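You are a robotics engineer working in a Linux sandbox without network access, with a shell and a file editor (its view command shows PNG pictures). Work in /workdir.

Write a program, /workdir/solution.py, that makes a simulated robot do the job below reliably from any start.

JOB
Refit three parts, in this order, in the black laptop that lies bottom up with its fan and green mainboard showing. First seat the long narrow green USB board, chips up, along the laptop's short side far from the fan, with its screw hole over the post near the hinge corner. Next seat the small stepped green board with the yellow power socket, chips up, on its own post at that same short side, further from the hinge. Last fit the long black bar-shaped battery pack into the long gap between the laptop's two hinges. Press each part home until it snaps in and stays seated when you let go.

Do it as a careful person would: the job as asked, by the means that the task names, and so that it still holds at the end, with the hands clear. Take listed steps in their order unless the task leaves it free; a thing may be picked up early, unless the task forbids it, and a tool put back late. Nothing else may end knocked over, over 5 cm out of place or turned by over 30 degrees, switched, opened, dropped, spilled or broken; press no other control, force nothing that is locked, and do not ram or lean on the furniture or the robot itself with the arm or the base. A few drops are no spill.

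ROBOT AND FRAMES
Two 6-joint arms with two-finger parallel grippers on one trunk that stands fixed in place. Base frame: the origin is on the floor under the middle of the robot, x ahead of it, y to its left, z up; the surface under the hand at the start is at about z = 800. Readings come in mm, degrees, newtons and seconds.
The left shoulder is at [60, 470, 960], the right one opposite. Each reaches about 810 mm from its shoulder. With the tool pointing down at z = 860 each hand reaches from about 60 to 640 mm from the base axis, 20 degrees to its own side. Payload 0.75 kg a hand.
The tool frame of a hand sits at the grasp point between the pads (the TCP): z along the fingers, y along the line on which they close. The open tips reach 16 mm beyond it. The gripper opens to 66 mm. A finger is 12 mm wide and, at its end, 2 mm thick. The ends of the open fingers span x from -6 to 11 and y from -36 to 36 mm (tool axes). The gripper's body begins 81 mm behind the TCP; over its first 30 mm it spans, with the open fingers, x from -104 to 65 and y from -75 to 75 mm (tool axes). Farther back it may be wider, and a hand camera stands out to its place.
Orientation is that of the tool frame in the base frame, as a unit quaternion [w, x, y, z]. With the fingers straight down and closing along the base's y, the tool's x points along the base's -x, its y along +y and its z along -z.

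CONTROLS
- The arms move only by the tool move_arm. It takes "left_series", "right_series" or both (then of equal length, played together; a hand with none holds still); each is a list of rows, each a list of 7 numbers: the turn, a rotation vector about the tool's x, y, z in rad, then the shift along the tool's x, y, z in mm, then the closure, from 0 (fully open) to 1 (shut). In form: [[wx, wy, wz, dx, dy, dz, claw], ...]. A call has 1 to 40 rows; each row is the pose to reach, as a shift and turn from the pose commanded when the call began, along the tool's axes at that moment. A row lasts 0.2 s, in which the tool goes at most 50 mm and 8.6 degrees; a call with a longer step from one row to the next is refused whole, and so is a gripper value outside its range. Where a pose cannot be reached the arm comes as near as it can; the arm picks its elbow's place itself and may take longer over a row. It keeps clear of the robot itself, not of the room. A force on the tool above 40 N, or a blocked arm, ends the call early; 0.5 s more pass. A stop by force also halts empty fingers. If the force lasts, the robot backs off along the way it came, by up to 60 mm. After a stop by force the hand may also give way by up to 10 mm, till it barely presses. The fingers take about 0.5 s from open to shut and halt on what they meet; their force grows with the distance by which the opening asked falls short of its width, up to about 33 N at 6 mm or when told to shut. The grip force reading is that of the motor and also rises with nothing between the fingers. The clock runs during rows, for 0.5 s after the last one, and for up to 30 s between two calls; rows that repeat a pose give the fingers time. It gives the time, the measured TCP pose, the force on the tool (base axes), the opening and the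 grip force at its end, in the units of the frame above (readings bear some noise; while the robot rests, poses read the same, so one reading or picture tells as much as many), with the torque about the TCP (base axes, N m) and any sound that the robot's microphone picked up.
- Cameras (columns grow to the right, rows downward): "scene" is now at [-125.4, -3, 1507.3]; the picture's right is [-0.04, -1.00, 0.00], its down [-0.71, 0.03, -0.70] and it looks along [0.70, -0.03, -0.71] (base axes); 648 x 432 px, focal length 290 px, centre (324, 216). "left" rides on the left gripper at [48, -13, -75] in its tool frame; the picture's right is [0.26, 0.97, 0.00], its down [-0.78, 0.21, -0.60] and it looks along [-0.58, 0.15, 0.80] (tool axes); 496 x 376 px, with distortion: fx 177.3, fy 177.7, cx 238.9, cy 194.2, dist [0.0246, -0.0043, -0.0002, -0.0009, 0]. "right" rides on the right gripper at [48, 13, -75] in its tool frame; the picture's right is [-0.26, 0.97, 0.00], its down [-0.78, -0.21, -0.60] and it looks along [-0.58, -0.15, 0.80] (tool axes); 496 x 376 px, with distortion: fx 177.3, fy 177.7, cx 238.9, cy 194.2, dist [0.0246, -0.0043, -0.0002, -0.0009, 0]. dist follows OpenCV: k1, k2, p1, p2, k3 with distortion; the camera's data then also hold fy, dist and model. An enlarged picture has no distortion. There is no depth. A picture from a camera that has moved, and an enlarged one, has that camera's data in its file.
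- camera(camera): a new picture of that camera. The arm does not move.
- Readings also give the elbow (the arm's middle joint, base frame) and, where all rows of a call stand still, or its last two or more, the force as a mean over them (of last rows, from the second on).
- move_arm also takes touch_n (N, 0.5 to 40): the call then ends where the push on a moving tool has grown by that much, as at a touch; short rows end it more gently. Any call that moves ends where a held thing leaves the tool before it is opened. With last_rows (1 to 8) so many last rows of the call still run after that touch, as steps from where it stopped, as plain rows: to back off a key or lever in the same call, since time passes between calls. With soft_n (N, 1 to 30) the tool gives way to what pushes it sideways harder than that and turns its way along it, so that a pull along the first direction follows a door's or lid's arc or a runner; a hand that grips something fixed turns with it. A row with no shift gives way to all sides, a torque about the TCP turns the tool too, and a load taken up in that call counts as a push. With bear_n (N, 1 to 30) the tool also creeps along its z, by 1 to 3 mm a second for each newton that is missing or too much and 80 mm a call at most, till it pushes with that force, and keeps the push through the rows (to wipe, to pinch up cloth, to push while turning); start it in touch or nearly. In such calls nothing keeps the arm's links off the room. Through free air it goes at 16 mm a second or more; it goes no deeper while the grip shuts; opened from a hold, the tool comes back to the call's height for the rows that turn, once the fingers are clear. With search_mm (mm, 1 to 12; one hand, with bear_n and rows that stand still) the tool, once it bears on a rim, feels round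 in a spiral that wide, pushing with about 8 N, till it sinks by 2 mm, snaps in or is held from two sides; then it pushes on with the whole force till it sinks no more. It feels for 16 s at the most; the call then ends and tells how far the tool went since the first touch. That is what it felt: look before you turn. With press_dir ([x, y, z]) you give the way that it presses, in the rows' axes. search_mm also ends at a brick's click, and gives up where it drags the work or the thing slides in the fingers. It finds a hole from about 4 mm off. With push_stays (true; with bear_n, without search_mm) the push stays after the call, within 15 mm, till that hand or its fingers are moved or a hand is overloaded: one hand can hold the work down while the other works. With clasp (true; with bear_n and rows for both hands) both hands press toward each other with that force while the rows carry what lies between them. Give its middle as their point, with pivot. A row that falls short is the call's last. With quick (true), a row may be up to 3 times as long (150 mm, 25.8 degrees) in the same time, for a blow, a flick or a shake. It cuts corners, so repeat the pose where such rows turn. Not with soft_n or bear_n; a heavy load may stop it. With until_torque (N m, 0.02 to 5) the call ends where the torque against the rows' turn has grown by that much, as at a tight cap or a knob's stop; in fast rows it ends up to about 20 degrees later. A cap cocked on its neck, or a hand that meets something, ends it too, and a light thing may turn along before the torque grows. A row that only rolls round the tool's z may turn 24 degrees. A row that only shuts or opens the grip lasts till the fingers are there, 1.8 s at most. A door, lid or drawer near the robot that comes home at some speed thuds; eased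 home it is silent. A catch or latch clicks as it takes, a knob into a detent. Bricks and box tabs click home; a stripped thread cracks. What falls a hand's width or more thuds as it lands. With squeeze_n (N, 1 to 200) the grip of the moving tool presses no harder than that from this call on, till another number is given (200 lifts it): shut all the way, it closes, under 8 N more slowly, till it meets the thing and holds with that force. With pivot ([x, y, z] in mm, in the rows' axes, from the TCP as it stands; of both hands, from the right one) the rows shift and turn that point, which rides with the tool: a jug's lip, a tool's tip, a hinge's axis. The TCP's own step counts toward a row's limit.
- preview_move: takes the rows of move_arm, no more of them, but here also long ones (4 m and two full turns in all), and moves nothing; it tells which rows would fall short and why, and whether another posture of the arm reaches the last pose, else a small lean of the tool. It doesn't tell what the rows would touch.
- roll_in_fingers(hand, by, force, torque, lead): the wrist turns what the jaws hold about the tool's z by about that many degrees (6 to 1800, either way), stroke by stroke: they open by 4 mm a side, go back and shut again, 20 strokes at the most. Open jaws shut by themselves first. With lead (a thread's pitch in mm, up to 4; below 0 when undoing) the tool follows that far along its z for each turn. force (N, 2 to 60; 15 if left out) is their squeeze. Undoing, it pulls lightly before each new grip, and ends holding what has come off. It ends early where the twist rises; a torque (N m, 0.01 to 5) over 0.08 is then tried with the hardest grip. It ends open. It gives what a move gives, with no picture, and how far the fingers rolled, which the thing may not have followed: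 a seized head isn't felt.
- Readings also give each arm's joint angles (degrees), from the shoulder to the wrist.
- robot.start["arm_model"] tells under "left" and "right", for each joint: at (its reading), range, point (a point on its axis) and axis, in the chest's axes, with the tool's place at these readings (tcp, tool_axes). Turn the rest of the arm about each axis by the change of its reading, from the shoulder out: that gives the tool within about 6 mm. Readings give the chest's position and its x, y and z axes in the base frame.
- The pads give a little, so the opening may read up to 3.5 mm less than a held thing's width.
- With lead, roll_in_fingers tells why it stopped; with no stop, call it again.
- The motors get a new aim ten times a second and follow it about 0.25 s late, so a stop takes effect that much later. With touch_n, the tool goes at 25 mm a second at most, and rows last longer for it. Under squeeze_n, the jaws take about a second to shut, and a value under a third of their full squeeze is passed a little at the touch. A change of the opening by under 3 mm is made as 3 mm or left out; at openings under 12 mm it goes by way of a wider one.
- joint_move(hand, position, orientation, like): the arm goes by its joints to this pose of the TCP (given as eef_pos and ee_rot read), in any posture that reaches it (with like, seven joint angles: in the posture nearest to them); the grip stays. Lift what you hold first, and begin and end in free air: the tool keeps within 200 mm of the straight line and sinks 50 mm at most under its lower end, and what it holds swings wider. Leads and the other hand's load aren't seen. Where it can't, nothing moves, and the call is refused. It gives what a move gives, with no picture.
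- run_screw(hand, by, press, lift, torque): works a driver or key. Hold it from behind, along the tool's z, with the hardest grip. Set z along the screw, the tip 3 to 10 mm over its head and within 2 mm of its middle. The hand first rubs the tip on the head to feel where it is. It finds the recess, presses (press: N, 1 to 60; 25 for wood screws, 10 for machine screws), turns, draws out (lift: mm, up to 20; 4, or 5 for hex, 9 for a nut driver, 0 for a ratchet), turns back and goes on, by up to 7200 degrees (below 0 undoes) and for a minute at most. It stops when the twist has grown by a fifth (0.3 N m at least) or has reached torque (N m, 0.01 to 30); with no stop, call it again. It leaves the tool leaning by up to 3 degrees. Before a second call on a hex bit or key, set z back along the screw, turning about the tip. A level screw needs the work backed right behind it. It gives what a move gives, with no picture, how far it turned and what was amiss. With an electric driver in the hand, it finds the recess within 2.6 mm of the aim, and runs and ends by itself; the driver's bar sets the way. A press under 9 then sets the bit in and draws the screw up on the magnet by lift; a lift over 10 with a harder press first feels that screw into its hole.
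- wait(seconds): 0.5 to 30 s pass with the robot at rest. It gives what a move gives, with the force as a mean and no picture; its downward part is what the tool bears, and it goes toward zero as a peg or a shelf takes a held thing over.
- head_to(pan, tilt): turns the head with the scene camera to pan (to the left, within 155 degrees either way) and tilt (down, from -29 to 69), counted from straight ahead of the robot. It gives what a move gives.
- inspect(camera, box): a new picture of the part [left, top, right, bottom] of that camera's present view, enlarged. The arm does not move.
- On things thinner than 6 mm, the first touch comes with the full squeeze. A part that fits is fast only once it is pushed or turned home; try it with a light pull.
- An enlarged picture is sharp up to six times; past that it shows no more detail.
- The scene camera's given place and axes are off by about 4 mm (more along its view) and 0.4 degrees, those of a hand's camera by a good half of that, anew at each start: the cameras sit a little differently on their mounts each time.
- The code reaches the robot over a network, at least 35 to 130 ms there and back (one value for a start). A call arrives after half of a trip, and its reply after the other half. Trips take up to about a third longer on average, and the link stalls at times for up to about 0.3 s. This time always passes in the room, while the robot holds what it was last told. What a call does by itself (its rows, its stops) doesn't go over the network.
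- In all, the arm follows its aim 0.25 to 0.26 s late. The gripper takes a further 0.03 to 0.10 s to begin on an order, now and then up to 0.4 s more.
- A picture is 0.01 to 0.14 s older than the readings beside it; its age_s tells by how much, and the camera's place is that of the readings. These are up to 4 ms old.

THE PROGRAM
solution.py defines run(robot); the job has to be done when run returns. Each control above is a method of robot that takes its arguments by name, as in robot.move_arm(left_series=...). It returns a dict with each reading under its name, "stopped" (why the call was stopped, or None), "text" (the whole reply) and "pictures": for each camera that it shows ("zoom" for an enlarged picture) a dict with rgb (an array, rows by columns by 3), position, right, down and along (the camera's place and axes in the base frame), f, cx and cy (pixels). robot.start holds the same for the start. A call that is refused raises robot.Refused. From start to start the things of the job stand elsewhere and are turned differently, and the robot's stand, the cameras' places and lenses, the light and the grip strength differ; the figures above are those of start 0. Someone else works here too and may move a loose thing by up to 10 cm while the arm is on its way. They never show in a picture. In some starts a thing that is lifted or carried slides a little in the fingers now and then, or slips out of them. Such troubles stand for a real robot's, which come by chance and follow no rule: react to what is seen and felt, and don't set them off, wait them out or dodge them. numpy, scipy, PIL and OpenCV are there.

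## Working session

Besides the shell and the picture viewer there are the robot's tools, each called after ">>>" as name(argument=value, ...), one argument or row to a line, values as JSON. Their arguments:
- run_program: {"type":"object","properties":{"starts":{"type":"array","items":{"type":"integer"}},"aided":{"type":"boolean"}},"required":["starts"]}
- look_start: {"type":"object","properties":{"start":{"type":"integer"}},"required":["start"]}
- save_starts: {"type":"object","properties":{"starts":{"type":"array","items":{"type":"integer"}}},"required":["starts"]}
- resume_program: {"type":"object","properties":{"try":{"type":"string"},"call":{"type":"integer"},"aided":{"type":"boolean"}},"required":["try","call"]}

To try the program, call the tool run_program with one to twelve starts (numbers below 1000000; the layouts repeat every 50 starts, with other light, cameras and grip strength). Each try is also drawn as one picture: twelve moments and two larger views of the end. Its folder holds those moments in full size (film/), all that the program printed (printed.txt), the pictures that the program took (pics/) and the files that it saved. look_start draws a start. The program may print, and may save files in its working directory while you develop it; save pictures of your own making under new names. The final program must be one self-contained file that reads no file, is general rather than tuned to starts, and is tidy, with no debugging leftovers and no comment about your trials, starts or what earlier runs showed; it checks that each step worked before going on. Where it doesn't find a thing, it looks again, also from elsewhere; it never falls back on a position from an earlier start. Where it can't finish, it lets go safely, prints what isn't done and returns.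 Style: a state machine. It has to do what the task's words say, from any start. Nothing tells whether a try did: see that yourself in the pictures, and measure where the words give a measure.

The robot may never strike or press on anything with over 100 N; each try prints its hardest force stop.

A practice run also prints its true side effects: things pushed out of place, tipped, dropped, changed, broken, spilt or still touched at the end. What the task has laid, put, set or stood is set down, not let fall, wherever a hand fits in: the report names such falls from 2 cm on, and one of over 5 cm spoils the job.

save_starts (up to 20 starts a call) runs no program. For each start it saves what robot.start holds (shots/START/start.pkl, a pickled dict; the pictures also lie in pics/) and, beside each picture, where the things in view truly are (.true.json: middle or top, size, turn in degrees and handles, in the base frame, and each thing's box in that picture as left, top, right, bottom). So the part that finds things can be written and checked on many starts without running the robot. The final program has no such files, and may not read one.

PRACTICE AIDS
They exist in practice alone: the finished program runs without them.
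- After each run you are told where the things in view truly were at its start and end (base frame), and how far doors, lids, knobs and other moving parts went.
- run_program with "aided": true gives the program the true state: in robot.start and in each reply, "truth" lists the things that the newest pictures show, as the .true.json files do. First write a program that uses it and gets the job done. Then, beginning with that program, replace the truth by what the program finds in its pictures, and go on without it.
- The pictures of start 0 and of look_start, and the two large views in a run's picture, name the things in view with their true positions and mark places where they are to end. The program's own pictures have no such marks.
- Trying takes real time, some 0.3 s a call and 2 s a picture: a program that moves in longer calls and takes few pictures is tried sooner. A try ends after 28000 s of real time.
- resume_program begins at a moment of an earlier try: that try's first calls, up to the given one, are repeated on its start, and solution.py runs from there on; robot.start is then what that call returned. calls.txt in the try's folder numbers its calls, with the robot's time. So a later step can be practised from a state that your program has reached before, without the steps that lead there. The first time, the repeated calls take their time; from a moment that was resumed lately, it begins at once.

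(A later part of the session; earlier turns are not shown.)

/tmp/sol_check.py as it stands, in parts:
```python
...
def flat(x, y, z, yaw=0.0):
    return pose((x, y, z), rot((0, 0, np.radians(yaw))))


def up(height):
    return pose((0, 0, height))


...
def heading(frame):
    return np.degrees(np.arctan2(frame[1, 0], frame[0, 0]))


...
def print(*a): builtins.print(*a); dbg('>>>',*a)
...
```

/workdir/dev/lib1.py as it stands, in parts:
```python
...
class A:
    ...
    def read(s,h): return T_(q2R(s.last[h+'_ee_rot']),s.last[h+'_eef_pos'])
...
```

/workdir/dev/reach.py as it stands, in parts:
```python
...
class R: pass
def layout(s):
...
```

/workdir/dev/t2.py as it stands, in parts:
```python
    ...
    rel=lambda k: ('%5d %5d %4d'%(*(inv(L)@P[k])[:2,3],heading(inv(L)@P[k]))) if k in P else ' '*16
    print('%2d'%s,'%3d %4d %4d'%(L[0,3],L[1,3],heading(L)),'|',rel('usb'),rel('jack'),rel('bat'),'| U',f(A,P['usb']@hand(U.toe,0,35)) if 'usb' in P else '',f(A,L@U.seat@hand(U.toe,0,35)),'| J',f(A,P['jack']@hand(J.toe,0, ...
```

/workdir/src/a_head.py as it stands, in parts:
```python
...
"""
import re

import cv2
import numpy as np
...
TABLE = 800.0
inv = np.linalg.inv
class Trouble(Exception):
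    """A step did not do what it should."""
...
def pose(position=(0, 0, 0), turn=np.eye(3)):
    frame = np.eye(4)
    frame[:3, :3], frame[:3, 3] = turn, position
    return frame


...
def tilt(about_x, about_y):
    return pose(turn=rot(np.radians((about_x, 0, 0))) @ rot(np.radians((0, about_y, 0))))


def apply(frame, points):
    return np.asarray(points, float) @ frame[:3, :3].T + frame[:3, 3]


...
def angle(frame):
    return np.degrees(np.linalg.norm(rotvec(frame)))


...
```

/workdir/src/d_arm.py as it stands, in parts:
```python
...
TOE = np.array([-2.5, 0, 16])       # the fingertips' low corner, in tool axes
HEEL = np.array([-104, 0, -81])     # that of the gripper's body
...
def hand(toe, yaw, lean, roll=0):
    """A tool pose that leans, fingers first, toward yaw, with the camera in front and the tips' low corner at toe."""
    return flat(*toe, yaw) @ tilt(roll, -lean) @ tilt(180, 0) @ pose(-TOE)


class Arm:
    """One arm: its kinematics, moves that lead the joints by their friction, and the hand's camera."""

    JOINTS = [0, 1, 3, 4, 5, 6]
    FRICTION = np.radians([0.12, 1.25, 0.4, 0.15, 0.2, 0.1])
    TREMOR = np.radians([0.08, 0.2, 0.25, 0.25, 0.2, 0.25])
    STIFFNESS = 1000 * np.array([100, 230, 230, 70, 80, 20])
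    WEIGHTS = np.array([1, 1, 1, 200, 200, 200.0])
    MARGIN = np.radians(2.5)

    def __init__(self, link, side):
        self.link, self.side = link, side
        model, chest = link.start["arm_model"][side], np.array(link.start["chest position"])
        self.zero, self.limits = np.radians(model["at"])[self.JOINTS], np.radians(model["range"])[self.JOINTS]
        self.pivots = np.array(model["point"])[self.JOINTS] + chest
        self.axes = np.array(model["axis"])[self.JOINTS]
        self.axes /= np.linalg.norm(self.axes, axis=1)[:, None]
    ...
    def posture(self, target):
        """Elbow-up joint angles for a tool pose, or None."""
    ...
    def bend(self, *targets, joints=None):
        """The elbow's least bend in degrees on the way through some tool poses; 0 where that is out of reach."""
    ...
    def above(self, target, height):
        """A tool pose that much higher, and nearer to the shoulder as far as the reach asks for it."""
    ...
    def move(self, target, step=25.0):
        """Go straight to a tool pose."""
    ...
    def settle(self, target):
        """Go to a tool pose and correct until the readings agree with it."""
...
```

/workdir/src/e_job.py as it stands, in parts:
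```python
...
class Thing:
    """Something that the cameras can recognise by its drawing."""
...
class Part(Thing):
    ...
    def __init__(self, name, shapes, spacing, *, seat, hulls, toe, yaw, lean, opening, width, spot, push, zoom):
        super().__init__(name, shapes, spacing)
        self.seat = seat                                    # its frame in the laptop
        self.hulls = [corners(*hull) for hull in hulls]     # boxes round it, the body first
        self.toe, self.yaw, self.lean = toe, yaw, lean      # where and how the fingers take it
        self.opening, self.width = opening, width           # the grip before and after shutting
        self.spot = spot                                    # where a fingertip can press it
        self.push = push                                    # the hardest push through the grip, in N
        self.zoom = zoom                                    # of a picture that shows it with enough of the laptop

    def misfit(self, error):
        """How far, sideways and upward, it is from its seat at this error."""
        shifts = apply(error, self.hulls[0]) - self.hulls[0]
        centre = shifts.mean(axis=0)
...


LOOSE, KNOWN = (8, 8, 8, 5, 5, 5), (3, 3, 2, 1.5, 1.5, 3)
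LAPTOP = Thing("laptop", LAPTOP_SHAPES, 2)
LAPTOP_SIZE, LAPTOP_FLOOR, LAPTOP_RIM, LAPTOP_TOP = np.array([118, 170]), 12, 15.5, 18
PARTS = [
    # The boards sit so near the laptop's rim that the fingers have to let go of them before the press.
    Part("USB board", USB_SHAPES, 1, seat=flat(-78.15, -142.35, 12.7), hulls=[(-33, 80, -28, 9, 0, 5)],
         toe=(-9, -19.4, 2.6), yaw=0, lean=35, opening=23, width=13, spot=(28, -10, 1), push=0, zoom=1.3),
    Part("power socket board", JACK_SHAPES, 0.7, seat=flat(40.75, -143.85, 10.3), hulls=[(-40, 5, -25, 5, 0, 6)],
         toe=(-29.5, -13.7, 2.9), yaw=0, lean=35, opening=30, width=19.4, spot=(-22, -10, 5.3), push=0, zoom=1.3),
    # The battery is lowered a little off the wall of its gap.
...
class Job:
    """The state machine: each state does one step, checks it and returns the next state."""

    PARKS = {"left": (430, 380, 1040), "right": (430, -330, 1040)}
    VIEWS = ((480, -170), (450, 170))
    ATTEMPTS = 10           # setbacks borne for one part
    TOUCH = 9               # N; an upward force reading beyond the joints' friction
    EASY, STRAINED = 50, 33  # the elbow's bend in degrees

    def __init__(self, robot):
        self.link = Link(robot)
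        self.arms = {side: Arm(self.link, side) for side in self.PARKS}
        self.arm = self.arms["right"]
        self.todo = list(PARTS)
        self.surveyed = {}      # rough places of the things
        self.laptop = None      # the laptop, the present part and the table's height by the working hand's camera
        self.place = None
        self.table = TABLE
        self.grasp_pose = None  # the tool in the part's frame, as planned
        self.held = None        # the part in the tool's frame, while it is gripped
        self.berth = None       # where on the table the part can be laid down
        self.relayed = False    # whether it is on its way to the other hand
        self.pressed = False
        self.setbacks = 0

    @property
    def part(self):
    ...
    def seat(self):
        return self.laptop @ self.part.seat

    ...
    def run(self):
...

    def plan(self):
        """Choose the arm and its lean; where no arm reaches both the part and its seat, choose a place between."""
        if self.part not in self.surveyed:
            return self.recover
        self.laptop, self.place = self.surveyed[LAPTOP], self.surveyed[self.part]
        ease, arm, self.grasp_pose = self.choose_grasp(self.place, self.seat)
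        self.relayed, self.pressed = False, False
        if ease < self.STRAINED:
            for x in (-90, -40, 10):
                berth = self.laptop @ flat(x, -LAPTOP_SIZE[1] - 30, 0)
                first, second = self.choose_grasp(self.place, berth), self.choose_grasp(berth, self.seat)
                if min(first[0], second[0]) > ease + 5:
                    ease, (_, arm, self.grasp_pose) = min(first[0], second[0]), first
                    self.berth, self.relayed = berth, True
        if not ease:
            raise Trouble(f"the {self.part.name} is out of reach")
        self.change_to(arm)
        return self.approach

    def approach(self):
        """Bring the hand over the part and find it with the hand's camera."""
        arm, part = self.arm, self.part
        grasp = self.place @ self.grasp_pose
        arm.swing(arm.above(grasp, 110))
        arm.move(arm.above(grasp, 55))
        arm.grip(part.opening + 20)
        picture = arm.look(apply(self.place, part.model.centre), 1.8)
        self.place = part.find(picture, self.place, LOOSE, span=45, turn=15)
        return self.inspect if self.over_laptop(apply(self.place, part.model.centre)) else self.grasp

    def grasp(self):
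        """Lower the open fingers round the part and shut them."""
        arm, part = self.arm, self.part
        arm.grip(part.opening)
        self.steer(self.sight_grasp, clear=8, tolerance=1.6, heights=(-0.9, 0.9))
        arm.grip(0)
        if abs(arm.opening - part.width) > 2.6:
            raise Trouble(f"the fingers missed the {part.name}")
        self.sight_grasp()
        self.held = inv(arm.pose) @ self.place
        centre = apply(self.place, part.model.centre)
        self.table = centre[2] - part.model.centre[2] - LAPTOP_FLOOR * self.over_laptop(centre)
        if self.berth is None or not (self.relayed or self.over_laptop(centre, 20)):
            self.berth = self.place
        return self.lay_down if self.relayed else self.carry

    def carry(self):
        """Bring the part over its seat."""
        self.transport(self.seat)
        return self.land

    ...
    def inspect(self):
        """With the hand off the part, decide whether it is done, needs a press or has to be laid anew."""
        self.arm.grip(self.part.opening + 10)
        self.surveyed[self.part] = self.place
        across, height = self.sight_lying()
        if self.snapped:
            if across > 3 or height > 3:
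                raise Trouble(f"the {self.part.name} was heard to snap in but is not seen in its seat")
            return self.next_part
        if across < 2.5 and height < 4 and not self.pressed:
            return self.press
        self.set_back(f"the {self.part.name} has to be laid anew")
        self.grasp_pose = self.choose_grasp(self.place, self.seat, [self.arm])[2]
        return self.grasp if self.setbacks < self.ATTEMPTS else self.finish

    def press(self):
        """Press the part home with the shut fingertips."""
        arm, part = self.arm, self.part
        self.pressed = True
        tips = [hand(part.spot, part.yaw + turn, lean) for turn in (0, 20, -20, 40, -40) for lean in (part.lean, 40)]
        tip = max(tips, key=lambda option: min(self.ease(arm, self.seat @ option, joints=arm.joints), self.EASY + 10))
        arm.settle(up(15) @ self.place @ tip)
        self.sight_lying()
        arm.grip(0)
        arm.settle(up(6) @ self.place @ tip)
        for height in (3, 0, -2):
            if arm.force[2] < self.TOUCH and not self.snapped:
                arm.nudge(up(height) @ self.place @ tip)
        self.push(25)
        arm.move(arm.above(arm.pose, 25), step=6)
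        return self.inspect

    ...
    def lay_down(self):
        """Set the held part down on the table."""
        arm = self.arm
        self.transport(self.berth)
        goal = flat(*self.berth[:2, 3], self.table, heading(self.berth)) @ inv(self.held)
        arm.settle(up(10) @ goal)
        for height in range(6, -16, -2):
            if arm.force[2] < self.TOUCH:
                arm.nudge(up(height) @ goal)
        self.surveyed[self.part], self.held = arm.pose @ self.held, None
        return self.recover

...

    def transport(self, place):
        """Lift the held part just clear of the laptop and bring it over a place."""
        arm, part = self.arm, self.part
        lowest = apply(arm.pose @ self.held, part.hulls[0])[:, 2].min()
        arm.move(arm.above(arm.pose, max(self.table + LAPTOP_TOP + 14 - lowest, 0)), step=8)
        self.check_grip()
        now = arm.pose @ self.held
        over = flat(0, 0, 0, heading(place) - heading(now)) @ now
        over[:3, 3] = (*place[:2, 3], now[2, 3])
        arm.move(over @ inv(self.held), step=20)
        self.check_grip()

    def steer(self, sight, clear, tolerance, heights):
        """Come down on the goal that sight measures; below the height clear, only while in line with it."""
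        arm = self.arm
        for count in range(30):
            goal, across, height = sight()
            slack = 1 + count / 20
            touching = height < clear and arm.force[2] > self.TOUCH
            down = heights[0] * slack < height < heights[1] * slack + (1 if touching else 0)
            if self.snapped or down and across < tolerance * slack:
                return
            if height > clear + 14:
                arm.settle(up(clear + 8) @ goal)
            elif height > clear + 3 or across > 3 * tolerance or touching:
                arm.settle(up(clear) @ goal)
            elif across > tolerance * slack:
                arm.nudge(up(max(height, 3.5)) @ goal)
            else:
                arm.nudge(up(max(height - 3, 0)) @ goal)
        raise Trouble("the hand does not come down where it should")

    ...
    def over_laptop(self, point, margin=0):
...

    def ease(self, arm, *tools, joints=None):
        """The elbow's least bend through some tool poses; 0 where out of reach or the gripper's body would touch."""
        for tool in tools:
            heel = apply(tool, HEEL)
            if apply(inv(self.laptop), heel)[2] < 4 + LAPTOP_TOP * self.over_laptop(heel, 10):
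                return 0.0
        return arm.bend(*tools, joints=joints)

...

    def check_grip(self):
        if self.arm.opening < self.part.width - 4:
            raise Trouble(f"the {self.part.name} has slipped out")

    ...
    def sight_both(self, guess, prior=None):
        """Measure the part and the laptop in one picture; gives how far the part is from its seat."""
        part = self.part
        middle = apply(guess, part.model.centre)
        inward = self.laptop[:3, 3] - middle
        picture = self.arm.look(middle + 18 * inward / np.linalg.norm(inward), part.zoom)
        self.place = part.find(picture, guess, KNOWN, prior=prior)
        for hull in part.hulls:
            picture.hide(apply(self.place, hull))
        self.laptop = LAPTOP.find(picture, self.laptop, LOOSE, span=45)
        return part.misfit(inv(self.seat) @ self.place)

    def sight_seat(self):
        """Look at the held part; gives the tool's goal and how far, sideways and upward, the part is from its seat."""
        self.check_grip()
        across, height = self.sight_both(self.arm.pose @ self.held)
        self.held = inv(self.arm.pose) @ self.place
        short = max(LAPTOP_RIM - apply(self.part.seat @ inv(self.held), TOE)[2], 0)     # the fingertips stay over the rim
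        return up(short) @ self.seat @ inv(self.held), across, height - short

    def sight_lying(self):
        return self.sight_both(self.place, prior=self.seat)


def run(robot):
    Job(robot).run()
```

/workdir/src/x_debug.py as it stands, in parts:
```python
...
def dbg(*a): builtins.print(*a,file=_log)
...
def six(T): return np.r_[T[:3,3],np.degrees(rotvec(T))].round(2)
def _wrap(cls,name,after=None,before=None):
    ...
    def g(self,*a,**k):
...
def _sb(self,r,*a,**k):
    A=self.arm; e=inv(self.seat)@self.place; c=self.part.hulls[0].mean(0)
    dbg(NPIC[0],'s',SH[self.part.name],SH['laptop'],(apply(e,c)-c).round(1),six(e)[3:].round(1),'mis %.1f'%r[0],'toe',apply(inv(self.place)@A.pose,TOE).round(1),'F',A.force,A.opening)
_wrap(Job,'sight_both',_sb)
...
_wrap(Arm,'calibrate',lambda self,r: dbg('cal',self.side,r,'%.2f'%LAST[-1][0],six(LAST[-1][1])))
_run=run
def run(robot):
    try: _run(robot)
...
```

View /workdir/pics/m.png

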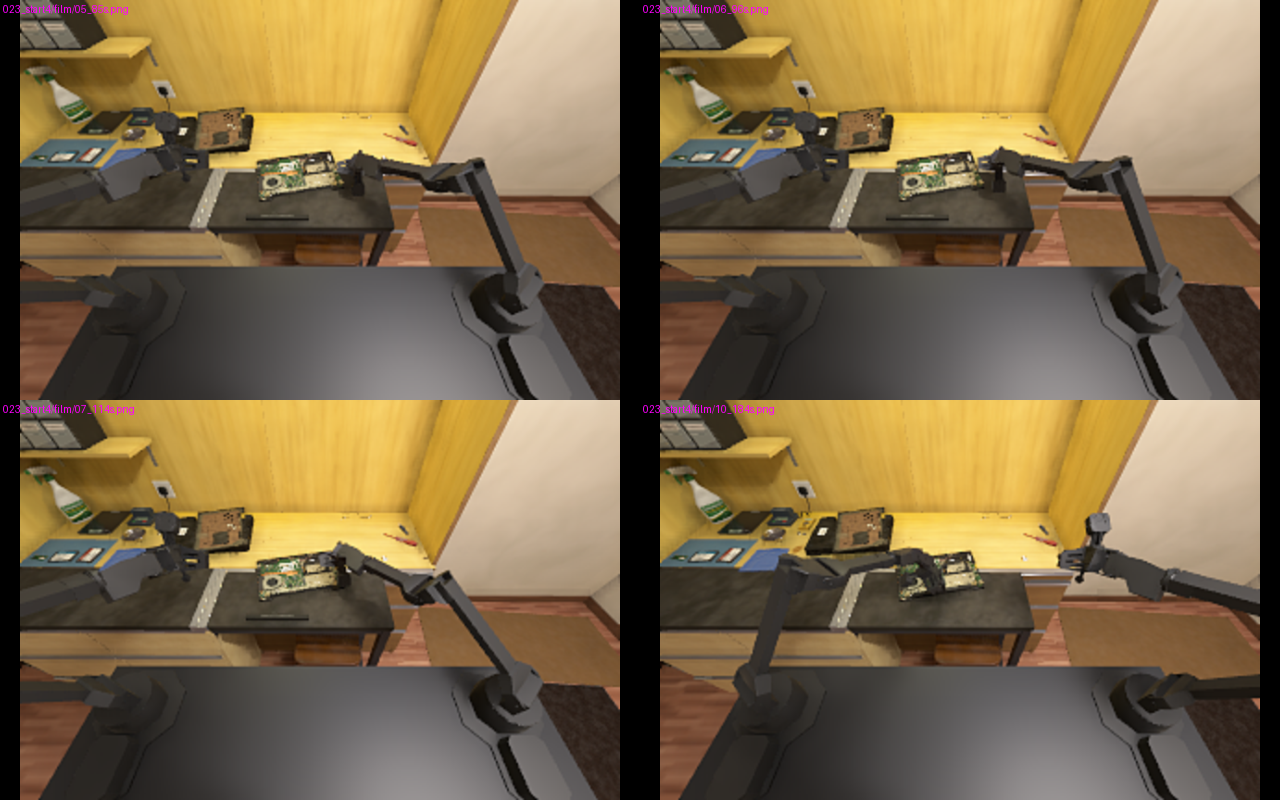

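```bash
cd /workdir; cat > dev/t5.py <<'E'
import sys; sys.path.insert(0,'dev')
from reach import *
U,J,B=PARTS
arms,P=layout(0); rng=np.random.default_rng(0)
Arm.MARGIN=np.radians(0)
def sh(A,t):
    lim=A.limits.copy(); A.limits[1,1]=2; j=A.posture(t); A.limits=lim
    return 99 if j is None else round(np.degrees(j[1]))
res=[]
for k in range(400):
    st=np.array([437,-140])+50*rng.integers(-1,2,2)
    L=flat(*(st+(rng.uniform(50,120),rng.uniform(200,295))),800,rng.uniform(-12,20))
    S=up(2)@L@J.seat
    if arms['right'].bend(S@hand(J.toe,0,41))>36: continue
    r=[]
    for tx,lean,roll in ((-29.5,41,0),(-33,41,0),(-33,44,0),(-33,44,6),(-33,44,12)):
        t=(tx,*J.toe[1:])
        r.append((sh(arms['right'],S@hand(t,0,lean,roll)),sh(arms['left'],S@hand(t,0,lean,-roll))))
    res.append(np.min(r,1))
    if min(r[0])>66: print(L[:2,3].round(),round(heading(L)),r)
res=np.array(res); print((res>66).sum(0)/4,(res>68).sum(0)/4)
E
python3 dev/t5.py
```

```text
[607. 150.] 3 [(99, 99), (99, 99), (99, 99), (74, 99), (66, 99)]
[572. 160.] 13 [(99, 99), (99, 99), (76, 99), (68, 99), (64, 99)]
[597. 103.] 19 [(72, 99), (69, 99), (65, 99), (63, 99), (62, 99)]
[570. 197.] 13 [(99, 99), (99, 99), (99, 99), (99, 69), (99, 63)]
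[579. 172.] 17 [(99, 99), (99, 99), (99, 99), (99, 99), (99, 99)]
[592. 156.] 2 [(99, 99), (99, 99), (99, 99), (69, 76), (64, 66)]
[578. 155.] -4 [(99, 68), (99, 67), (72, 65), (64, 61), (60, 57)]
[585. 190.] 12 [(99, 99), (99, 99), (99, 99), (99, 99), (99, 69)]
[577. 203.] 15 [(99, 99), (99, 99), (99, 99), (99, 77), (99, 66)]
[578. 180.] 5 [(99, 99), (99, 99), (99, 72), (99, 64), (68, 60)]
[554. 167.] 4 [(72, 72), (70, 70), (67, 68), (62, 62), (59, 58)]
[583. 134.] 18 [(99, 99), (99, 99), (70, 99), (66, 99), (64, 99)]
[590. 136.] 18 [(99, 99), (99, 99), (99, 99), (70, 99), (67, 99)]
[549. 191.] 16 [(99, 99), (99, 99), (99, 99), (99, 71), (70, 64)]
[579. 142.] 3 [(69, 99), (67, 99), (65, 99), (61, 99), (58, 70)]
[574. 201.] 11 [(99, 99), (99, 99), (99, 99), (99, 66), (99, 61)]
[580. 128.] 10 [(67, 99), (65, 99), (63, 99), (60, 99), (58, 99)]
[598. 102.] 16 [(68, 99), (66, 99), (64, 99), (61, 99), (60, 99)]
[549. 162.] 11 [(69, 99), (67, 99), (65, 99), (61, 74), (58, 65)]
[593. 139.] 12 [(99, 99), (99, 99), (74, 99), (68, 99), (64, 99)]
[597. 161.] 0 [(99, 99), (99, 99), (99, 99), (75, 70), (66, 64)]
[537. 175.] 15 [(74, 99), (71, 99), (67, 99), (63, 71), (60, 63)]
[562. 164.] 4 [(99, 99), (72, 99), (68, 72), (63, 64), (59, 60)]
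[565. 157.] 9 [(75, 99), (71, 99), (67, 99), (63, 99), (60, 71)]
[591. 128.] -1 [(67, 99), (66, 99), (64, 99), (60, 99), (57, 76)]
[602. 186.] 1 [(99, 99), (99, 74), (99, 69), (99, 64), (99, 60)]
[509. 190.] 19 [(72, 73), (69, 71), (66, 70), (63, 63), (60, 58)]
[555. 157.] 13 [(70, 99), (68, 99), (65, 99), (62, 99), (59, 99)]
[587. 130.] 18 [(99, 99), (99, 99), (70, 99), (66, 99), (64, 99)]
[591. 141.] 16 [(99, 99), (99, 99), (99, 99), (70, 99), (66, 99)]
[566. 183.] 20 [(99, 99), (99, 99), (99, 99), (99, 99), (99, 99)]
[556. 173.] 12 [(99, 99), (99, 99), (73, 99), (66, 99), (63, 66)]
[601. 128.] -1 [(72, 99), (70, 99), (67, 99), (62, 99), (59, 99)]
[580. 137.] 7 [(68, 99), (67, 99), (65, 99), (61, 99), (58, 99)]
[602. 183.] 0 [(99, 99), (99, 99), (99, 70), (99, 64), (99, 60)]
[602. 125.] 10 [(99, 99), (75, 99), (69, 99), (64, 99), (61, 99)]
[565. 198.] 10 [(99, 74), (99, 71), (99, 69), (99, 63), (99, 59)]
[9.25 8.5  6.75 3.25 1.  ] [8.   7.25 5.5  2.75 0.75]
```

```bash
cd /workdir; python3 - <<'E'
p='src/e_job.py'; s=open(p).read()
def rep(a,b,n=1):
    global s
    assert s.count(a)==n,(a,s.count(a))
    s=s.replace(a,b)
def between(a,b,new):
    global s
    i=s.index(a); j=s.index(b,i); s=s[:i]+new+s[j:]
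rep('''        self.zoom = zoom                                    # of a picture that shows it with enough of the laptop
''','''        self.zoom = zoom                                    # of a picture that shows it with enough of the laptop
        foot = pose((*toe[:2], 0))                          # a board may be let go canted, which lengthens the reach
        self.cants = [foot @ tilt(*cant) @ inv(foot) for cant in (CANTS[:1] if push else CANTS)]
''')
rep('''LAPTOP = Thing(''','''CANTS = ((0, 0), (4, 0), (-4, 0), (8, 0), (-8, 0), (8, -3), (-8, -3), (12, -3), (-12, -3))
LAPTOP = Thing(''')
rep("toe=(-29.5, -13.7, 2.9)","toe=(-32, -13.7, 2.9)")
rep('''    EASY, STRAINED = 50, 33  # the elbow's bend in degrees
''','''    EASY = 48               # degrees; the elbow's bend from which the arm is not near its stretch
    DETOUR = 10             # degrees of that bend which a change of hands has to gain
    CARRY = LAPTOP_TOP + 14
''')
rep('''        self.laptop = None      # the laptop, the present part and the table's height by the working hand's camera
        self.place = None
        self.table = TABLE
''','''        self.laptop = None      # the laptop, the present part and the table under it by the working hand's camera
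        self.place = None
        self.ground = None
''')
rep('''        self.berth = None       # where''','''        self.cant = None        # how it is tilted over its seat
        self.berth = None       # where''')
between('    def plan(self)','    def approach(self)','''    def plan(self):
        """Choose the arm and its lean; where no arm reaches both the part and its seat, choose a place between."""
        if self.part not in self.surveyed:
            return self.recover
        self.laptop, self.place = self.surveyed[LAPTOP], self.surveyed[self.part]
        merit, arm, self.grasp_pose = self.choose_grasp(self.place, self.seat, self.part.cants)
        self.relayed, self.pressed = False, False
        for x in (-90, -40, 10):
            if merit < self.EASY - self.DETOUR:
                berth = self.laptop @ flat(x, -LAPTOP_SIZE[1] - 30, 0)
                first = self.choose_grasp(self.place, berth, self.part.cants[:1])
                second = self.choose_grasp(berth, self.seat, self.part.cants)
                detour = min(first[0], second[0]) - self.DETOUR
                if detour > merit:
                    merit, (_, arm, self.grasp_pose), self.berth, self.relayed = detour, first, berth, True
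        if merit < 1:
            raise Trouble(f"the {self.part.name} is out of reach")
        self.change_to(arm)
        return self.approach

''')
between('        centre = apply(self.place, part.model.centre)\n        self.table','        return self.lay_down if self.relayed','''        centre, ground = apply(self.place, part.model.centre), self.place
        if self.over_laptop(centre):
            ground = self.laptop
        self.ground = ground @ flat(*(inv(ground) @ arm.pose)[:2, 3], 0, -heading(ground))
        if self.berth is None or not (self.relayed or self.over_laptop(centre, 20)):
            self.berth = self.place
''')
rep('''        self.transport(self.seat)
''','''        over = up(self.CARRY) @ self.level(self.seat)
        self.choose_cant(over)
        self.transport(over @ self.cant @ inv(self.held))
''')
rep('''        self.pressed = False
        for tries_left''','''        self.pressed = False
        self.sight_seat()
        self.choose_cant(self.seat)
        for tries_left''')
rep("self.choose_grasp(self.place, self.seat, [self.arm])[2]","self.choose_grasp(self.place, self.seat, self.part.cants, [self.arm])[2]")
between('        tips = [hand(part.spot','        arm.settle(up(15) @ self.place @ tip)','''        tip = self.choose_tip()
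''')
between('        self.transport(self.berth)','        arm.settle(up(10) @ goal)','''        goal = self.level(self.berth) @ self.grasp_pose
        goal = up(-self.clearance(goal)) @ goal
        self.transport(goal)
''')
between('    def transport(self','    def steer(','''    def transport(self, goal):
        """Lift the held part just clear of the laptop and bring the tool over a goal."""
        arm = self.arm
        arm.move(arm.above(arm.pose, max(self.CARRY - self.clearance(arm.pose), 0)), step=8)
        self.check_grip()
        arm.move(up(self.CARRY - self.clearance(goal)) @ goal, step=20)
        self.check_grip()

''')
between('    def ease(self','    def check_grip','''    def level(self, place):
        """The frame on the table under a place, level as the working hand sees it."""
        return flat(*(place - self.ground)[:2, 3], 0) @ self.ground @ flat(0, 0, 0, heading(place))

    def clearance(self, tool):
        """How high the held part's lowest corner is over the table at a tool pose."""
        return apply(inv(self.level(tool)) @ tool @ self.held, self.part.hulls[0])[:, 2].min()

    def ease(self, arm, *tools, joints=None):
        """The elbow's least bend through some tool poses; 0 where out of reach or the gripper's body would touch."""
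        for tool in tools:
            heel = apply(tool, HEEL)
            if apply(inv(self.laptop), heel)[2] < 4 + LAPTOP_TOP * self.over_laptop(heel, 8):
                return 0.0
        return arm.bend(*tools, joints=joints)

    def choose_grasp(self, start, end, cants, arms=None):
        """The merit, arm and grasp that best take the part from one place to another."""
        part, options = self.part, []
        for arm, lean, cant in product(arms or self.arms.values(), (15, 25, 30, 35, 38, 41), cants):
            grasp = hand(part.toe, part.yaw, lean)
            ease = self.ease(arm, start @ grasp, up(part.drop) @ end @ cant @ grasp)
            options.append((min(ease, self.EASY) - angle(cant) - abs(lean - part.lean) / 20 + ease / 1000, arm, grasp))
        return max(options, key=lambda option: option[0])

    def choose_cant(self, seat):
        """Tilt the held part over its seat no more than the arm's reach asks for."""
        part, arm = self.part, self.arm
        eases = [self.ease(arm, up(part.drop) @ seat @ cant @ inv(self.held), joints=arm.joints) for cant in part.cants]
        if not any(eases):
            raise Trouble(f"the {part.name} cannot be brought to its seat as it is held")
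        self.cant = part.cants[np.argmax(np.minimum(eases, self.EASY) - [angle(cant) for cant in part.cants])]

    def choose_tip(self):
        """The tool's pose, in the part's frame, in which the arm best presses it."""
        part, arm, options = self.part, self.arm, []
        for turn, lean in product(range(-50, 51, 10), (part.lean, 40, 45)):
            tip = hand(part.spot, part.yaw + turn, lean)
            ease = self.ease(arm, self.seat @ tip, joints=arm.joints)
            options.append((min(ease, self.EASY + 10) - abs(turn) / 10 - lean / 3, tip))
        return max(options, key=lambda option: option[0])[1]

''')
s=s.replace("up(part.drop) @ ","up(2) @ ")
rep('''        """Measure the part and the laptop in one picture; gives how far the part is from its seat."""''','''        """Measure the part and the laptop in one picture."""''')
rep('''        return part.misfit(inv(self.seat) @ self.place)
''','')
between('        across, height = self.sight_both(self.arm.pose @ self.held)','def run(robot)','''        self.sight_both(self.arm.pose @ self.held)
        part, self.held = self.part, inv(self.arm.pose) @ self.place
        tips = apply(part.seat @ self.cant @ inv(self.held), [TOE + (0, side * part.width / 2, 0) for side in (1, -1)])
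        rise = max(LAPTOP_RIM - tips[:, 2].min(), -apply(self.cant, part.hulls[0])[:, 2].min())
        goal = self.seat @ up(rise) @ self.cant
        return goal @ inv(self.held), *part.misfit(inv(goal) @ self.place)

    def sight_lying(self):
        """Look at the part where it lies; gives how far, sideways and upward, it is from its seat."""
        self.sight_both(self.place, prior=self.seat)
        return self.part.misfit(inv(self.seat) @ self.place)


''')
open(p,'w').write(s)
p='src/a_head.py'; s=open(p).read()
rep("import re\n","import re\nfrom itertools import product\n")
open(p,'w').write(s)
p='src/x_debug.py'; s=open(p).read()
rep("'mis %.1f'%r[0],","")
s=s.replace("_run=run\n","""_wrap(Job,'choose_cant',lambda self,r,seat: dbg('cant',six(self.cant)[3:5].round(),'bend',round(self.arm.bend(seat@self.cant@inv(self.held))),'now',np.degrees(self.arm.joints).round()))
_wrap(Job,'choose_tip',lambda self,r: dbg('tip',round(heading(r)),'lean',round(np.degrees(np.arccos(-r[2,2]))),'bend',round(self.arm.bend(self.seat@r))))
_run=run
""")
open(p,'w').write(s)
E
cat > dev/t3.py <<'E'
import sys,time; sys.path.insert(0,'dev')
from reach import *
U,J,B=PARTS
class Fake(Job):
    def change_to(self,arm): self.arm=arm
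rng=np.random.default_rng(0)
def test(s,L=None,only=None):
    arms,P=layout(s); r=R(); r.start=arms['left'].link.start; job=Fake(r)
    L=P['lap'] if L is None else L
    job.surveyed={LAPTOP:L,U:P['usb'],J:P['jack'],B:P['bat']}; out=''; t0=time.time()
    while job.todo:
        try:
            job.plan(); tag=''
            if job.relayed:
                tag='relay %s %d>'%(job.arm.side[0],job.ease(job.arm,job.place@job.grasp_pose,job.berth@job.grasp_pose)); job.surveyed[job.part]=job.berth; job.plan()
            A=job.arm; g=job.grasp_pose; part=job.part
            A.joints=A.posture(job.place@g); job.held=inv(g); job.choose_cant(job.seat)
            A.joints=A.posture(up(2)@job.seat@job.cant@g); t=job.choose_tip()
            out+=' | %s%s%s l%d c%d e%d p%d(%d,%d)'%(tag,'AGAIN ' if job.relayed else '',A.side[0],round(np.degrees(np.arccos(-g[2,2]))),round(angle(job.cant)),np.degrees(A.joints[2]),job.ease(A,job.seat@t,joints=A.joints),round(heading(t)),round(np.degrees(np.arccos(-t[2,2]))))
        except Trouble as t: out+=' | '+str(t)
        job.todo.pop(0); job.berth=None
    print('%2d'%s,'%3d %4d %4d'%(L[0,3],L[1,3],heading(L)),out,'%.0fs'%(time.time()-t0))
if sys.argv[1]=='a':
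    for s in (2,3,4,9,11,12,14,16,18): test(s)
else:
    for k in range(14):
        s=rng.choice([3,4,14,16,18]); L=layout(s)[1]['lap']
        test(s,flat(L[0,3]+rng.uniform(0,35),L[1,3]+rng.uniform(0,35),800,rng.uniform(-12,20)))
E
python3 dev/t3.py a; python3 dev/t3.py b
```

```text
 2 523  130   -3  | r l35 c0 e75 p65(0,35) | r l35 c0 e53 p57(10,35) | l l25 c0 e97 p98(-90,25) 4s
 3 534  197   -3  | r l38 c0 e48 p58(30,35) | relay r 67>l l35 c0 e59 p57(0,35) | l l25 c0 e104 p104(-90,25) 6s
 4 599   88   12  | r l35 c0 e75 p60(0,35) | r l41 c0 e43 p51(20,45) | l l25 c0 e69 p70(-90,25) 4s
 9 569  102   -9  | r l35 c0 e70 p60(0,35) | r l35 c0 e48 p60(20,35) | l l25 c0 e80 p81(-90,25) 4s
11 606   41   19  | r l35 c0 e80 p66(0,35) | r l41 c0 e48 p39(0,40) | l l25 c0 e50 p55(-80,25) 4s
12 578  112    8  | r l35 c0 e74 p60(0,35) | r l41 c0 e45 p57(20,45) | l l25 c0 e81 p82(-90,25) 4s
14 591   79   19  | r l35 c0 e76 p62(0,35) | r l41 c0 e42 p46(10,45) | l l25 c0 e67 p69(-90,25) 4s
16 539  162    2  | r l35 c0 e65 p59(10,35) | r l41 c4 e45 p57(20,45) | l l25 c0 e99 p99(-90,25) 5s
18 548  153   -6  | r l35 c0 e59 p57(10,35) | r l41 c4 e45 p60(30,40) | l l25 c0 e95 p95(-90,25) 5s
18 557  154  -11  | r l35 c0 e49 p58(20,35) | r l41 c9 e46 p58(30,40) | l l25 c0 e91 p91(-90,25) 5s
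16 567  193    7  | r l38 c0 e51 p58(20,45) | relay r 49>l l41 c9 e46 p57(-40,40) | l l25 c0 e97 p97(-90,25) 21s
18 567  185   14  | r l35 c0 e53 p59(20,45) | the power socket board is out of reach | l l25 c0 e95 p96(-90,25) 12s
16 539  192  -10  | r l41 c4 e44 p61(40,35) | relay r 49>l l35 c0 e67 p65(0,35) | l l25 c0 e101 p101(-90,25) 6s
16 545  192    5  | r l35 c0 e53 p59(20,40) | relay r 49>l l41 c0 e44 p57(-30,35) | l l25 c0 e102 p102(-90,25) 11s
16 549  176  -11  | r l35 c4 e48 p58(30,35) | relay r 49>l l35 c0 e60 p57(0,35) | l l25 c0 e96 p96(-90,25) 6s
 3 557  219    7  | r l41 c0 e45 p55(30,45) | relay r 67>l l41 c0 e47 p59(-30,35) | l l25 c0 e102 p103(-90,25) 11s
 3 547  231   19  | r l41 c0 e47 p43(20,45) | the power socket board is out of reach | l l25 c0 e105 p106(-90,25) 13s
 4 621  112    0  | r l35 c0 e61 p57(20,35) | r l41 c12 e47 p49(30,45) | l l25 c0 e68 p69(-90,25) 11s
16 543  187    4  | r l35 c0 e55 p58(30,35) | relay r 49>l l41 c4 e49 p59(-20,40) | l l25 c0 e101 p102(-90,25) 11s
 4 616  119   17  | r l35 c0 e60 p59(10,45) | the power socket board is out of reach | l l25 c0 e70 p71(-90,25) 12s
 4 611  108   -1  | r l35 c0 e64 p57(10,35) | r l41 c9 e49 p57(30,45) | l l25 c0 e70 p71(-90,25) 4s
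16 550  175   16  | r l35 c0 e61 p59(20,40) | r l41 c12 e37 p0(0,35) | l l25 c0 e97 p98(-90,25) 12s
14 598  100   -9  | r l35 c0 e64 p61(10,35) | r l41 c4 e49 p58(40,35) | l l25 c0 e71 p72(-90,25) 4s
```

```bash
cd /workdir; sed -i 's/(part.lean, 40, 45))/(part.lean, 40, 44, 47))/' src/e_job.py; sed -i 's/MARGIN = np.radians(2.5)/MARGIN = np.radians(2)/' src/d_arm.py
cat > src/x_cant.py <<'E'
PARTS[:]=PARTS[1:2]
Job.DETOUR=60
_cc=Job.choose_cant
def _force(self,seat):
    self.part.cants=self.part.cants[-2:-1] if self.arm.side=='right' else self.part.cants[-1:]
    return _cc(self,seat)
Job.choose_cant=_force
E
./mk src/x_debug.py src/x_cant.py
```

```text
(no output)
```

>>> run_program(
  starts=[4,12,16,64],
)

```text
start 4: the program crashed; ended at 72 s after 57 calls; force stops 0; side effects: none; picture: runs/024_start4/film.png
truly, at the start (base frame, mm): opened laptop middle [599.0, 88.0, 814.0], turned -78.0 degrees; usb board middle [510.0, -149.0, 803.0], turned -90.0 degrees; nylon spudger middle [657.0, 669.0, 802.0], turned -89.0 degrees; laptop battery pack middle [383.0, 150.0, 809.0], turned -90.0 degrees; dust brush middle [685.0, 675.0, 808.0], turned -86.0 degrees; left top drawer middle [520.0, 651.0, 635.0], slid to 0.0 (shut 0.0, open 360.0); power jack board middle [628.0, -142.0, 803.0], turned -90.0 degrees
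truly, at the end (base frame, mm): opened laptop middle [599.0, 88.0, 814.0], turned -78.0 degrees; usb board middle [510.0, -149.0, 803.0], turned -90.0 degrees; cooling fan middle [543.0, 190.0, 814.0], turned to -0.0 degrees (shut 0.0, open 360.0); laptop battery pack middle [383.0, 150.0, 809.0], turned -90.0 degrees; power jack board middle [631.0, -140.0, 803.0], turned -90.0 degrees; wireless card middle [712.0, -298.0, 801.0], turned -78.0 degrees; laptop lid middle [607.0, 90.0, 803.0], turned to -0.0 degrees (shut 0.0, open 135.0); black aerial plug middle [617.0, 44.0, 811.0], turned -53.0 degrees; black aerial lead middle [620.0, -9.0, 811.0]; grey aerial lead middle [626.0, -10.0, 811.0]; nylon spudger middle [657.0, 669.0, 802.0], turned -89.0 degrees; grey aerial plug middle [625.0, 43.0, 811.0], turned -46.0 degrees
truly, parts that move: left top drawer slides from 0 (shut) to 360 (open) mm: 0 at the start, 0 to 0 on the way, 0 at the end; cooling fan turns from 0 (shut) to 360 (open) degrees: -0 at the start, -0 to -0 on the way, -0 at the end; laptop lid turns from 0 (shut) to 135 (open) degrees: -0 at the start, -0 to -0 on the way, -0 at the end; right top drawer slides from 0 (shut) to 340 (open) mm: 0 at the start, 0 to 0 on the way, 0 at the end
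land: the power socket board cannot be brought to its seat as it is held
Traceback (most recent call last):
  File "solution.py", line 1150, in run
    try: _run(robot)
         ~~~~^^^^^^^
  File "solution.py", line 1083, in run
    Job(robot).run()
    ~~~~~~~~~~~~~~^^
  File "solution.py", line 725, in run
    state = state()
  File "solution.py", line 1096, in g
    r=f(self,*a,**k)
  File "solution.py", line 1096, in g
    r=f(self,*a,**k)
  File "solution.py", line 783, in plan
    merit, arm, self.grasp_pose = self.choose_grasp(self.place, self.seat, self.part.cants)
                                  ~~~~~~~~~~~~~~~~~^^^^^^^^^^^^^^^^^^^^^^^^^^^^^^^^^^^^^^^^
  File "solution.py", line 1005, in choose_grasp
    return max(options, key=lambda option: option[0])
ValueError: max() iterable argument is empty

start 12: the program crashed; ended at 80 s after 59 calls; force stops 0; side effects: none; picture: runs/024_start12/film.png
truly, at the start (base frame, mm): opened laptop middle [578.0, 112.0, 814.0], turned -82.0 degrees; laptop battery pack middle [383.0, 150.0, 809.0], turned -90.0 degrees; usb board middle [510.0, -149.0, 803.0], turned -90.0 degrees; cooling fan middle [530.0, 218.0, 814.0], turned to -0.0 degrees (shut 0.0, open 360.0); laptop lid middle [586.0, 113.0, 803.0], turned to -0.0 degrees (shut 0.0, open 135.0); clock battery middle [607.0, 281.0, 819.0], turned -82.0 degrees; grey aerial lead middle [597.0, 12.0, 811.0]; power jack board middle [628.0, -142.0, 803.0], turned -90.0 degrees
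truly, at the end (base frame, mm): opened laptop middle [578.0, 112.0, 814.0], turned -82.0 degrees; cooling fan middle [530.0, 218.0, 814.0], turned to -0.0 degrees (shut 0.0, open 360.0); clock battery middle [607.0, 281.0, 819.0], turned -82.0 degrees; usb board middle [510.0, -149.0, 803.0], turned -90.0 degrees; laptop battery pack middle [383.0, 150.0, 809.0], turned -90.0 degrees; power jack board middle [628.0, -142.0, 803.0], turned -89.0 degrees; wireless card middle [712.0, -298.0, 801.0], turned -78.0 degrees; laptop lid middle [586.0, 113.0, 803.0], turned to -0.0 degrees (shut 0.0, open 135.0); black aerial lead middle [591.0, 14.0, 811.0]; grey aerial lead middle [597.0, 12.0, 811.0]
truly, parts that move: cooling fan turns from 0 (shut) to 360 (open) degrees: -0 at the start, -0 to -0 on the way, -0 at the end; laptop lid turns from 0 (shut) to 135 (open) degrees: -0 at the start, -0 to -0 on the way, -0 at the end; right top drawer slides from 0 (shut) to 340 (open) mm: 0 at the start, 0 to 0 on the way, 0 at the end
land: the power socket board cannot be brought to its seat as it is held
Traceback (most recent call last):
  File "solution.py", line 1150, in run
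    try: _run(robot)
         ~~~~^^^^^^^
  File "solution.py", line 1083, in run
    Job(robot).run()
    ~~~~~~~~~~~~~~^^
  File "solution.py", line 725, in run
    state = state()
  File "solution.py", line 1096, in g
    r=f(self,*a,**k)
  File "solution.py", line 1096, in g
    r=f(self,*a,**k)
  File "solution.py", line 783, in plan
    merit, arm, self.grasp_pose = self.choose_grasp(self.place, self.seat, self.part.cants)
                                  ~~~~~~~~~~~~~~~~~^^^^^^^^^^^^^^^^^^^^^^^^^^^^^^^^^^^^^^^^
  File "solution.py", line 1005, in choose_grasp
    return max(options, key=lambda option: option[0])
ValueError: max() iterable argument is empty

start 16: the program crashed; ended at 93 s after 78 calls; force stops 0; side effects: none; picture: runs/024_start16/film.png
truly, at the start (base frame, mm): opened laptop middle [539.0, 162.0, 814.0], turned -88.0 degrees; laptop battery pack middle [383.0, 200.0, 809.0], turned -90.0 degrees; usb board middle [510.0, -99.0, 803.0], turned -90.0 degrees; cooling fan middle [502.0, 272.0, 814.0], turned to -0.0 degrees (shut 0.0, open 360.0); laptop lid middle [548.0, 162.0, 803.0], turned to -0.0 degrees (shut 0.0, open 135.0); clock battery middle [586.0, 327.0, 819.0], turned -88.0 degrees; power jack board middle [628.0, -92.0, 803.0], turned -90.0 degrees
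truly, at the end (base frame, mm): opened laptop middle [539.0, 162.0, 814.0], turned -88.0 degrees; cooling fan middle [502.0, 272.0, 814.0], turned to -0.0 degrees (shut 0.0, open 360.0); clock battery middle [586.0, 327.0, 819.0], turned -88.0 degrees; laptop battery pack middle [383.0, 200.0, 809.0], turned -90.0 degrees; usb board middle [510.0, -99.0, 803.0], turned -90.0 degrees; laptop lid middle [548.0, 162.0, 803.0], turned to -0.0 degrees (shut 0.0, open 135.0); power jack board middle [630.0, -90.0, 803.0], turned -90.0 degrees; wireless card middle [712.0, -248.0, 801.0], turned -78.0 degrees; black aerial lead middle [542.0, 63.0, 811.0]; grey aerial lead middle [548.0, 61.0, 811.0]
truly, parts that move: cooling fan turns from 0 (shut) to 360 (open) degrees: -0 at the start, -0 to -0 on the way, -0 at the end; laptop lid turns from 0 (shut) to 135 (open) degrees: -0 at the start, -0 to -0 on the way, -0 at the end; right top drawer slides from 0 (shut) to 340 (open) mm: 0 at the start, 0 to 0 on the way, 0 at the end
land: the power socket board cannot be brought to its seat as it is held
Traceback (most recent call last):
  File "solution.py", line 1150, in run
    try: _run(robot)
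         ~~~~^^^^^^^
  File "solution.py", line 1083, in run
    Job(robot).run()
    ~~~~~~~~~~~~~~^^
  File "solution.py", line 725, in run
    state = state()
  File "solution.py", line 1096, in g
    r=f(self,*a,**k)
  File "solution.py", line 1096, in g
    r=f(self,*a,**k)
  File "solution.py", line 783, in plan
    merit, arm, self.grasp_pose = self.choose_grasp(self.place, self.seat, self.part.cants)
                                  ~~~~~~~~~~~~~~~~~^^^^^^^^^^^^^^^^^^^^^^^^^^^^^^^^^^^^^^^^
  File "solution.py", line 1005, in choose_grasp
    return max(options, key=lambda option: option[0])
ValueError: max() iterable argument is empty

start 64: the program crashed; ended at 80 s after 61 calls; force stops 0; side effects: none; picture: runs/024_start64/film.png
truly, at the start (base frame, mm): opened laptop middle [591.0, 79.0, 814.0], turned -70.0 degrees; laptop battery pack middle [383.0, 150.0, 809.0], turned -90.0 degrees; usb board middle [510.0, -149.0, 803.0], turned -90.0 degrees; cooling fan middle [522.0, 173.0, 814.0], turned to -0.0 degrees (shut 0.0, open 360.0); power jack board middle [628.0, -142.0, 803.0], turned -90.0 degrees; clock battery middle [584.0, 251.0, 819.0], turned -70.0 degrees; laptop lid middle [599.0, 82.0, 803.0], turned to -0.0 degrees (shut 0.0, open 135.0)
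truly, at the end (base frame, mm): opened laptop middle [591.0, 79.0, 814.0], turned -70.0 degrees; clock battery middle [584.0, 251.0, 819.0], turned -70.0 degrees; usb board middle [510.0, -149.0, 803.0], turned -90.0 degrees; cooling fan middle [522.0, 173.0, 814.0], turned to -0.0 degrees (shut 0.0, open 360.0); laptop battery pack middle [383.0, 150.0, 809.0], turned -90.0 degrees; power jack board middle [633.0, -141.0, 803.0], turned -91.0 degrees; wireless card middle [712.0, -298.0, 801.0], turned -78.0 degrees; laptop lid middle [599.0, 82.0, 803.0], turned to -0.0 degrees (shut 0.0, open 135.0); nylon spudger middle [657.0, 669.0, 802.0], turned -89.0 degrees; black aerial lead middle [624.0, -14.0, 811.0]; grey aerial lead middle [630.0, -15.0, 811.0]
truly, parts that move: cooling fan turns from 0 (shut) to 360 (open) degrees: -0 at the start, -0 to -0 on the way, -0 at the end; laptop lid turns from 0 (shut) to 135 (open) degrees: -0 at the start, -0 to -0 on the way, -0 at the end; right top drawer slides from 0 (shut) to 340 (open) mm: 0 at the start, 0 to 0 on the way, 0 at the end
land: the power socket board cannot be brought to its seat as it is held
Traceback (most recent call last):
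  File "solution.py", line 1150, in run
    try: _run(robot)
         ~~~~^^^^^^^
  File "solution.py", line 1083, in run
    Job(robot).run()
    ~~~~~~~~~~~~~~^^
  File "solution.py", line 725, in run
    state = state()
  File "solution.py", line 1096, in g
    r=f(self,*a,**k)
  File "solution.py", line 1096, in g
    r=f(self,*a,**k)
  File "solution.py", line 783, in plan
    merit, arm, self.grasp_pose = self.choose_grasp(self.place, self.seat, self.part.cants)
                                  ~~~~~~~~~~~~~~~~~^^^^^^^^^^^^^^^^^^^^^^^^^^^^^^^^^^^^^^^^
  File "solution.py", line 1005, in choose_grasp
    return max(options, key=lambda option: option[0])
ValueError: max() iterable argument is empty
```

```bash
cd /workdir; ./lg 024 12 "== carry" "== survey"; ./lg 024 16 "== carry" "== survey"; python3 - <<'E'
import sys; sys.path.insert(0,'dev')
from reach import *
U,J,B=PARTS
for c in J.cants: print(apply(up(2)@J.seat@c@hand(J.toe,0,41),HEEL).round(1))
E
```

```text
== carry 42.7 jack
cant [12 -3] bend 59 now [37 50 67 -40 39 -110]
== land 47.1 jack
 search laptop 15 [0.08 0.91 0.44 0.91] off [22.66 -15.52 -2.97 1.57 2.93 -5.11] 0.1s
15 s 0.82 0.91*4 [-12.2 13.5 28.4] [11.2 -3.4 4.5] toe [-31.6 -13.8 3.1] F [-17.79 -16.16 3.79] 19.5
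>>> land: the jack cannot be brought to its seat as it is held
== recover 47.1 jack
== lay_down 47.1 jack
== recover 64.6 jack
== carry 53.8 jack
cant [12 -3] bend 56 now [40 56 55 -32 45 -118]
== land 58.4 jack
 search laptop 22 [0.11 0.87 0.87 0.54] off [12.54 -15.16 -1.69 1.62 4.43 -3.35] 0.1s
22 s 0.76*10 0.87*4 [-7.4 16 23.7] [12.8 -3.6 3.2] toe [-33.1 -13.9 4.3] F [-10.9 -13.85 4.19] 19.4
>>> land: the jack cannot be brought to its seat as it is held
== recover 58.4 jack
== lay_down 58.4 jack
== recover 77.9 jack
[-131.5 -157.5   21.8]
[-131.5 -158.2   21.8]
[-131.5 -156.9   21.8]
[-131.5 -158.9   21.7]
[-131.5 -156.2   21.7]
[-131.8 -157.9   14.4]
[-131.8 -157.2   14.4]
[-131.8 -158.    14.4]
[-131.8 -157.1   14.4]
```

```bash
cd /workdir; cat > src/x_cant.py <<'E'
PARTS[:]=PARTS[1:2]
Job.DETOUR=60
_cc=Job.choose_cant; _ALL=PARTS[0].cants
def _force(self,seat):
    self.part.cants=_ALL[-2:-1] if self.arm.side=='right' else _ALL[-1:]
    try: return _cc(self,seat)
    finally: self.part.cants=_ALL
Job.choose_cant=_force
E
./mk src/x_debug.py src/x_cant.py
```

```text
(no output)
```

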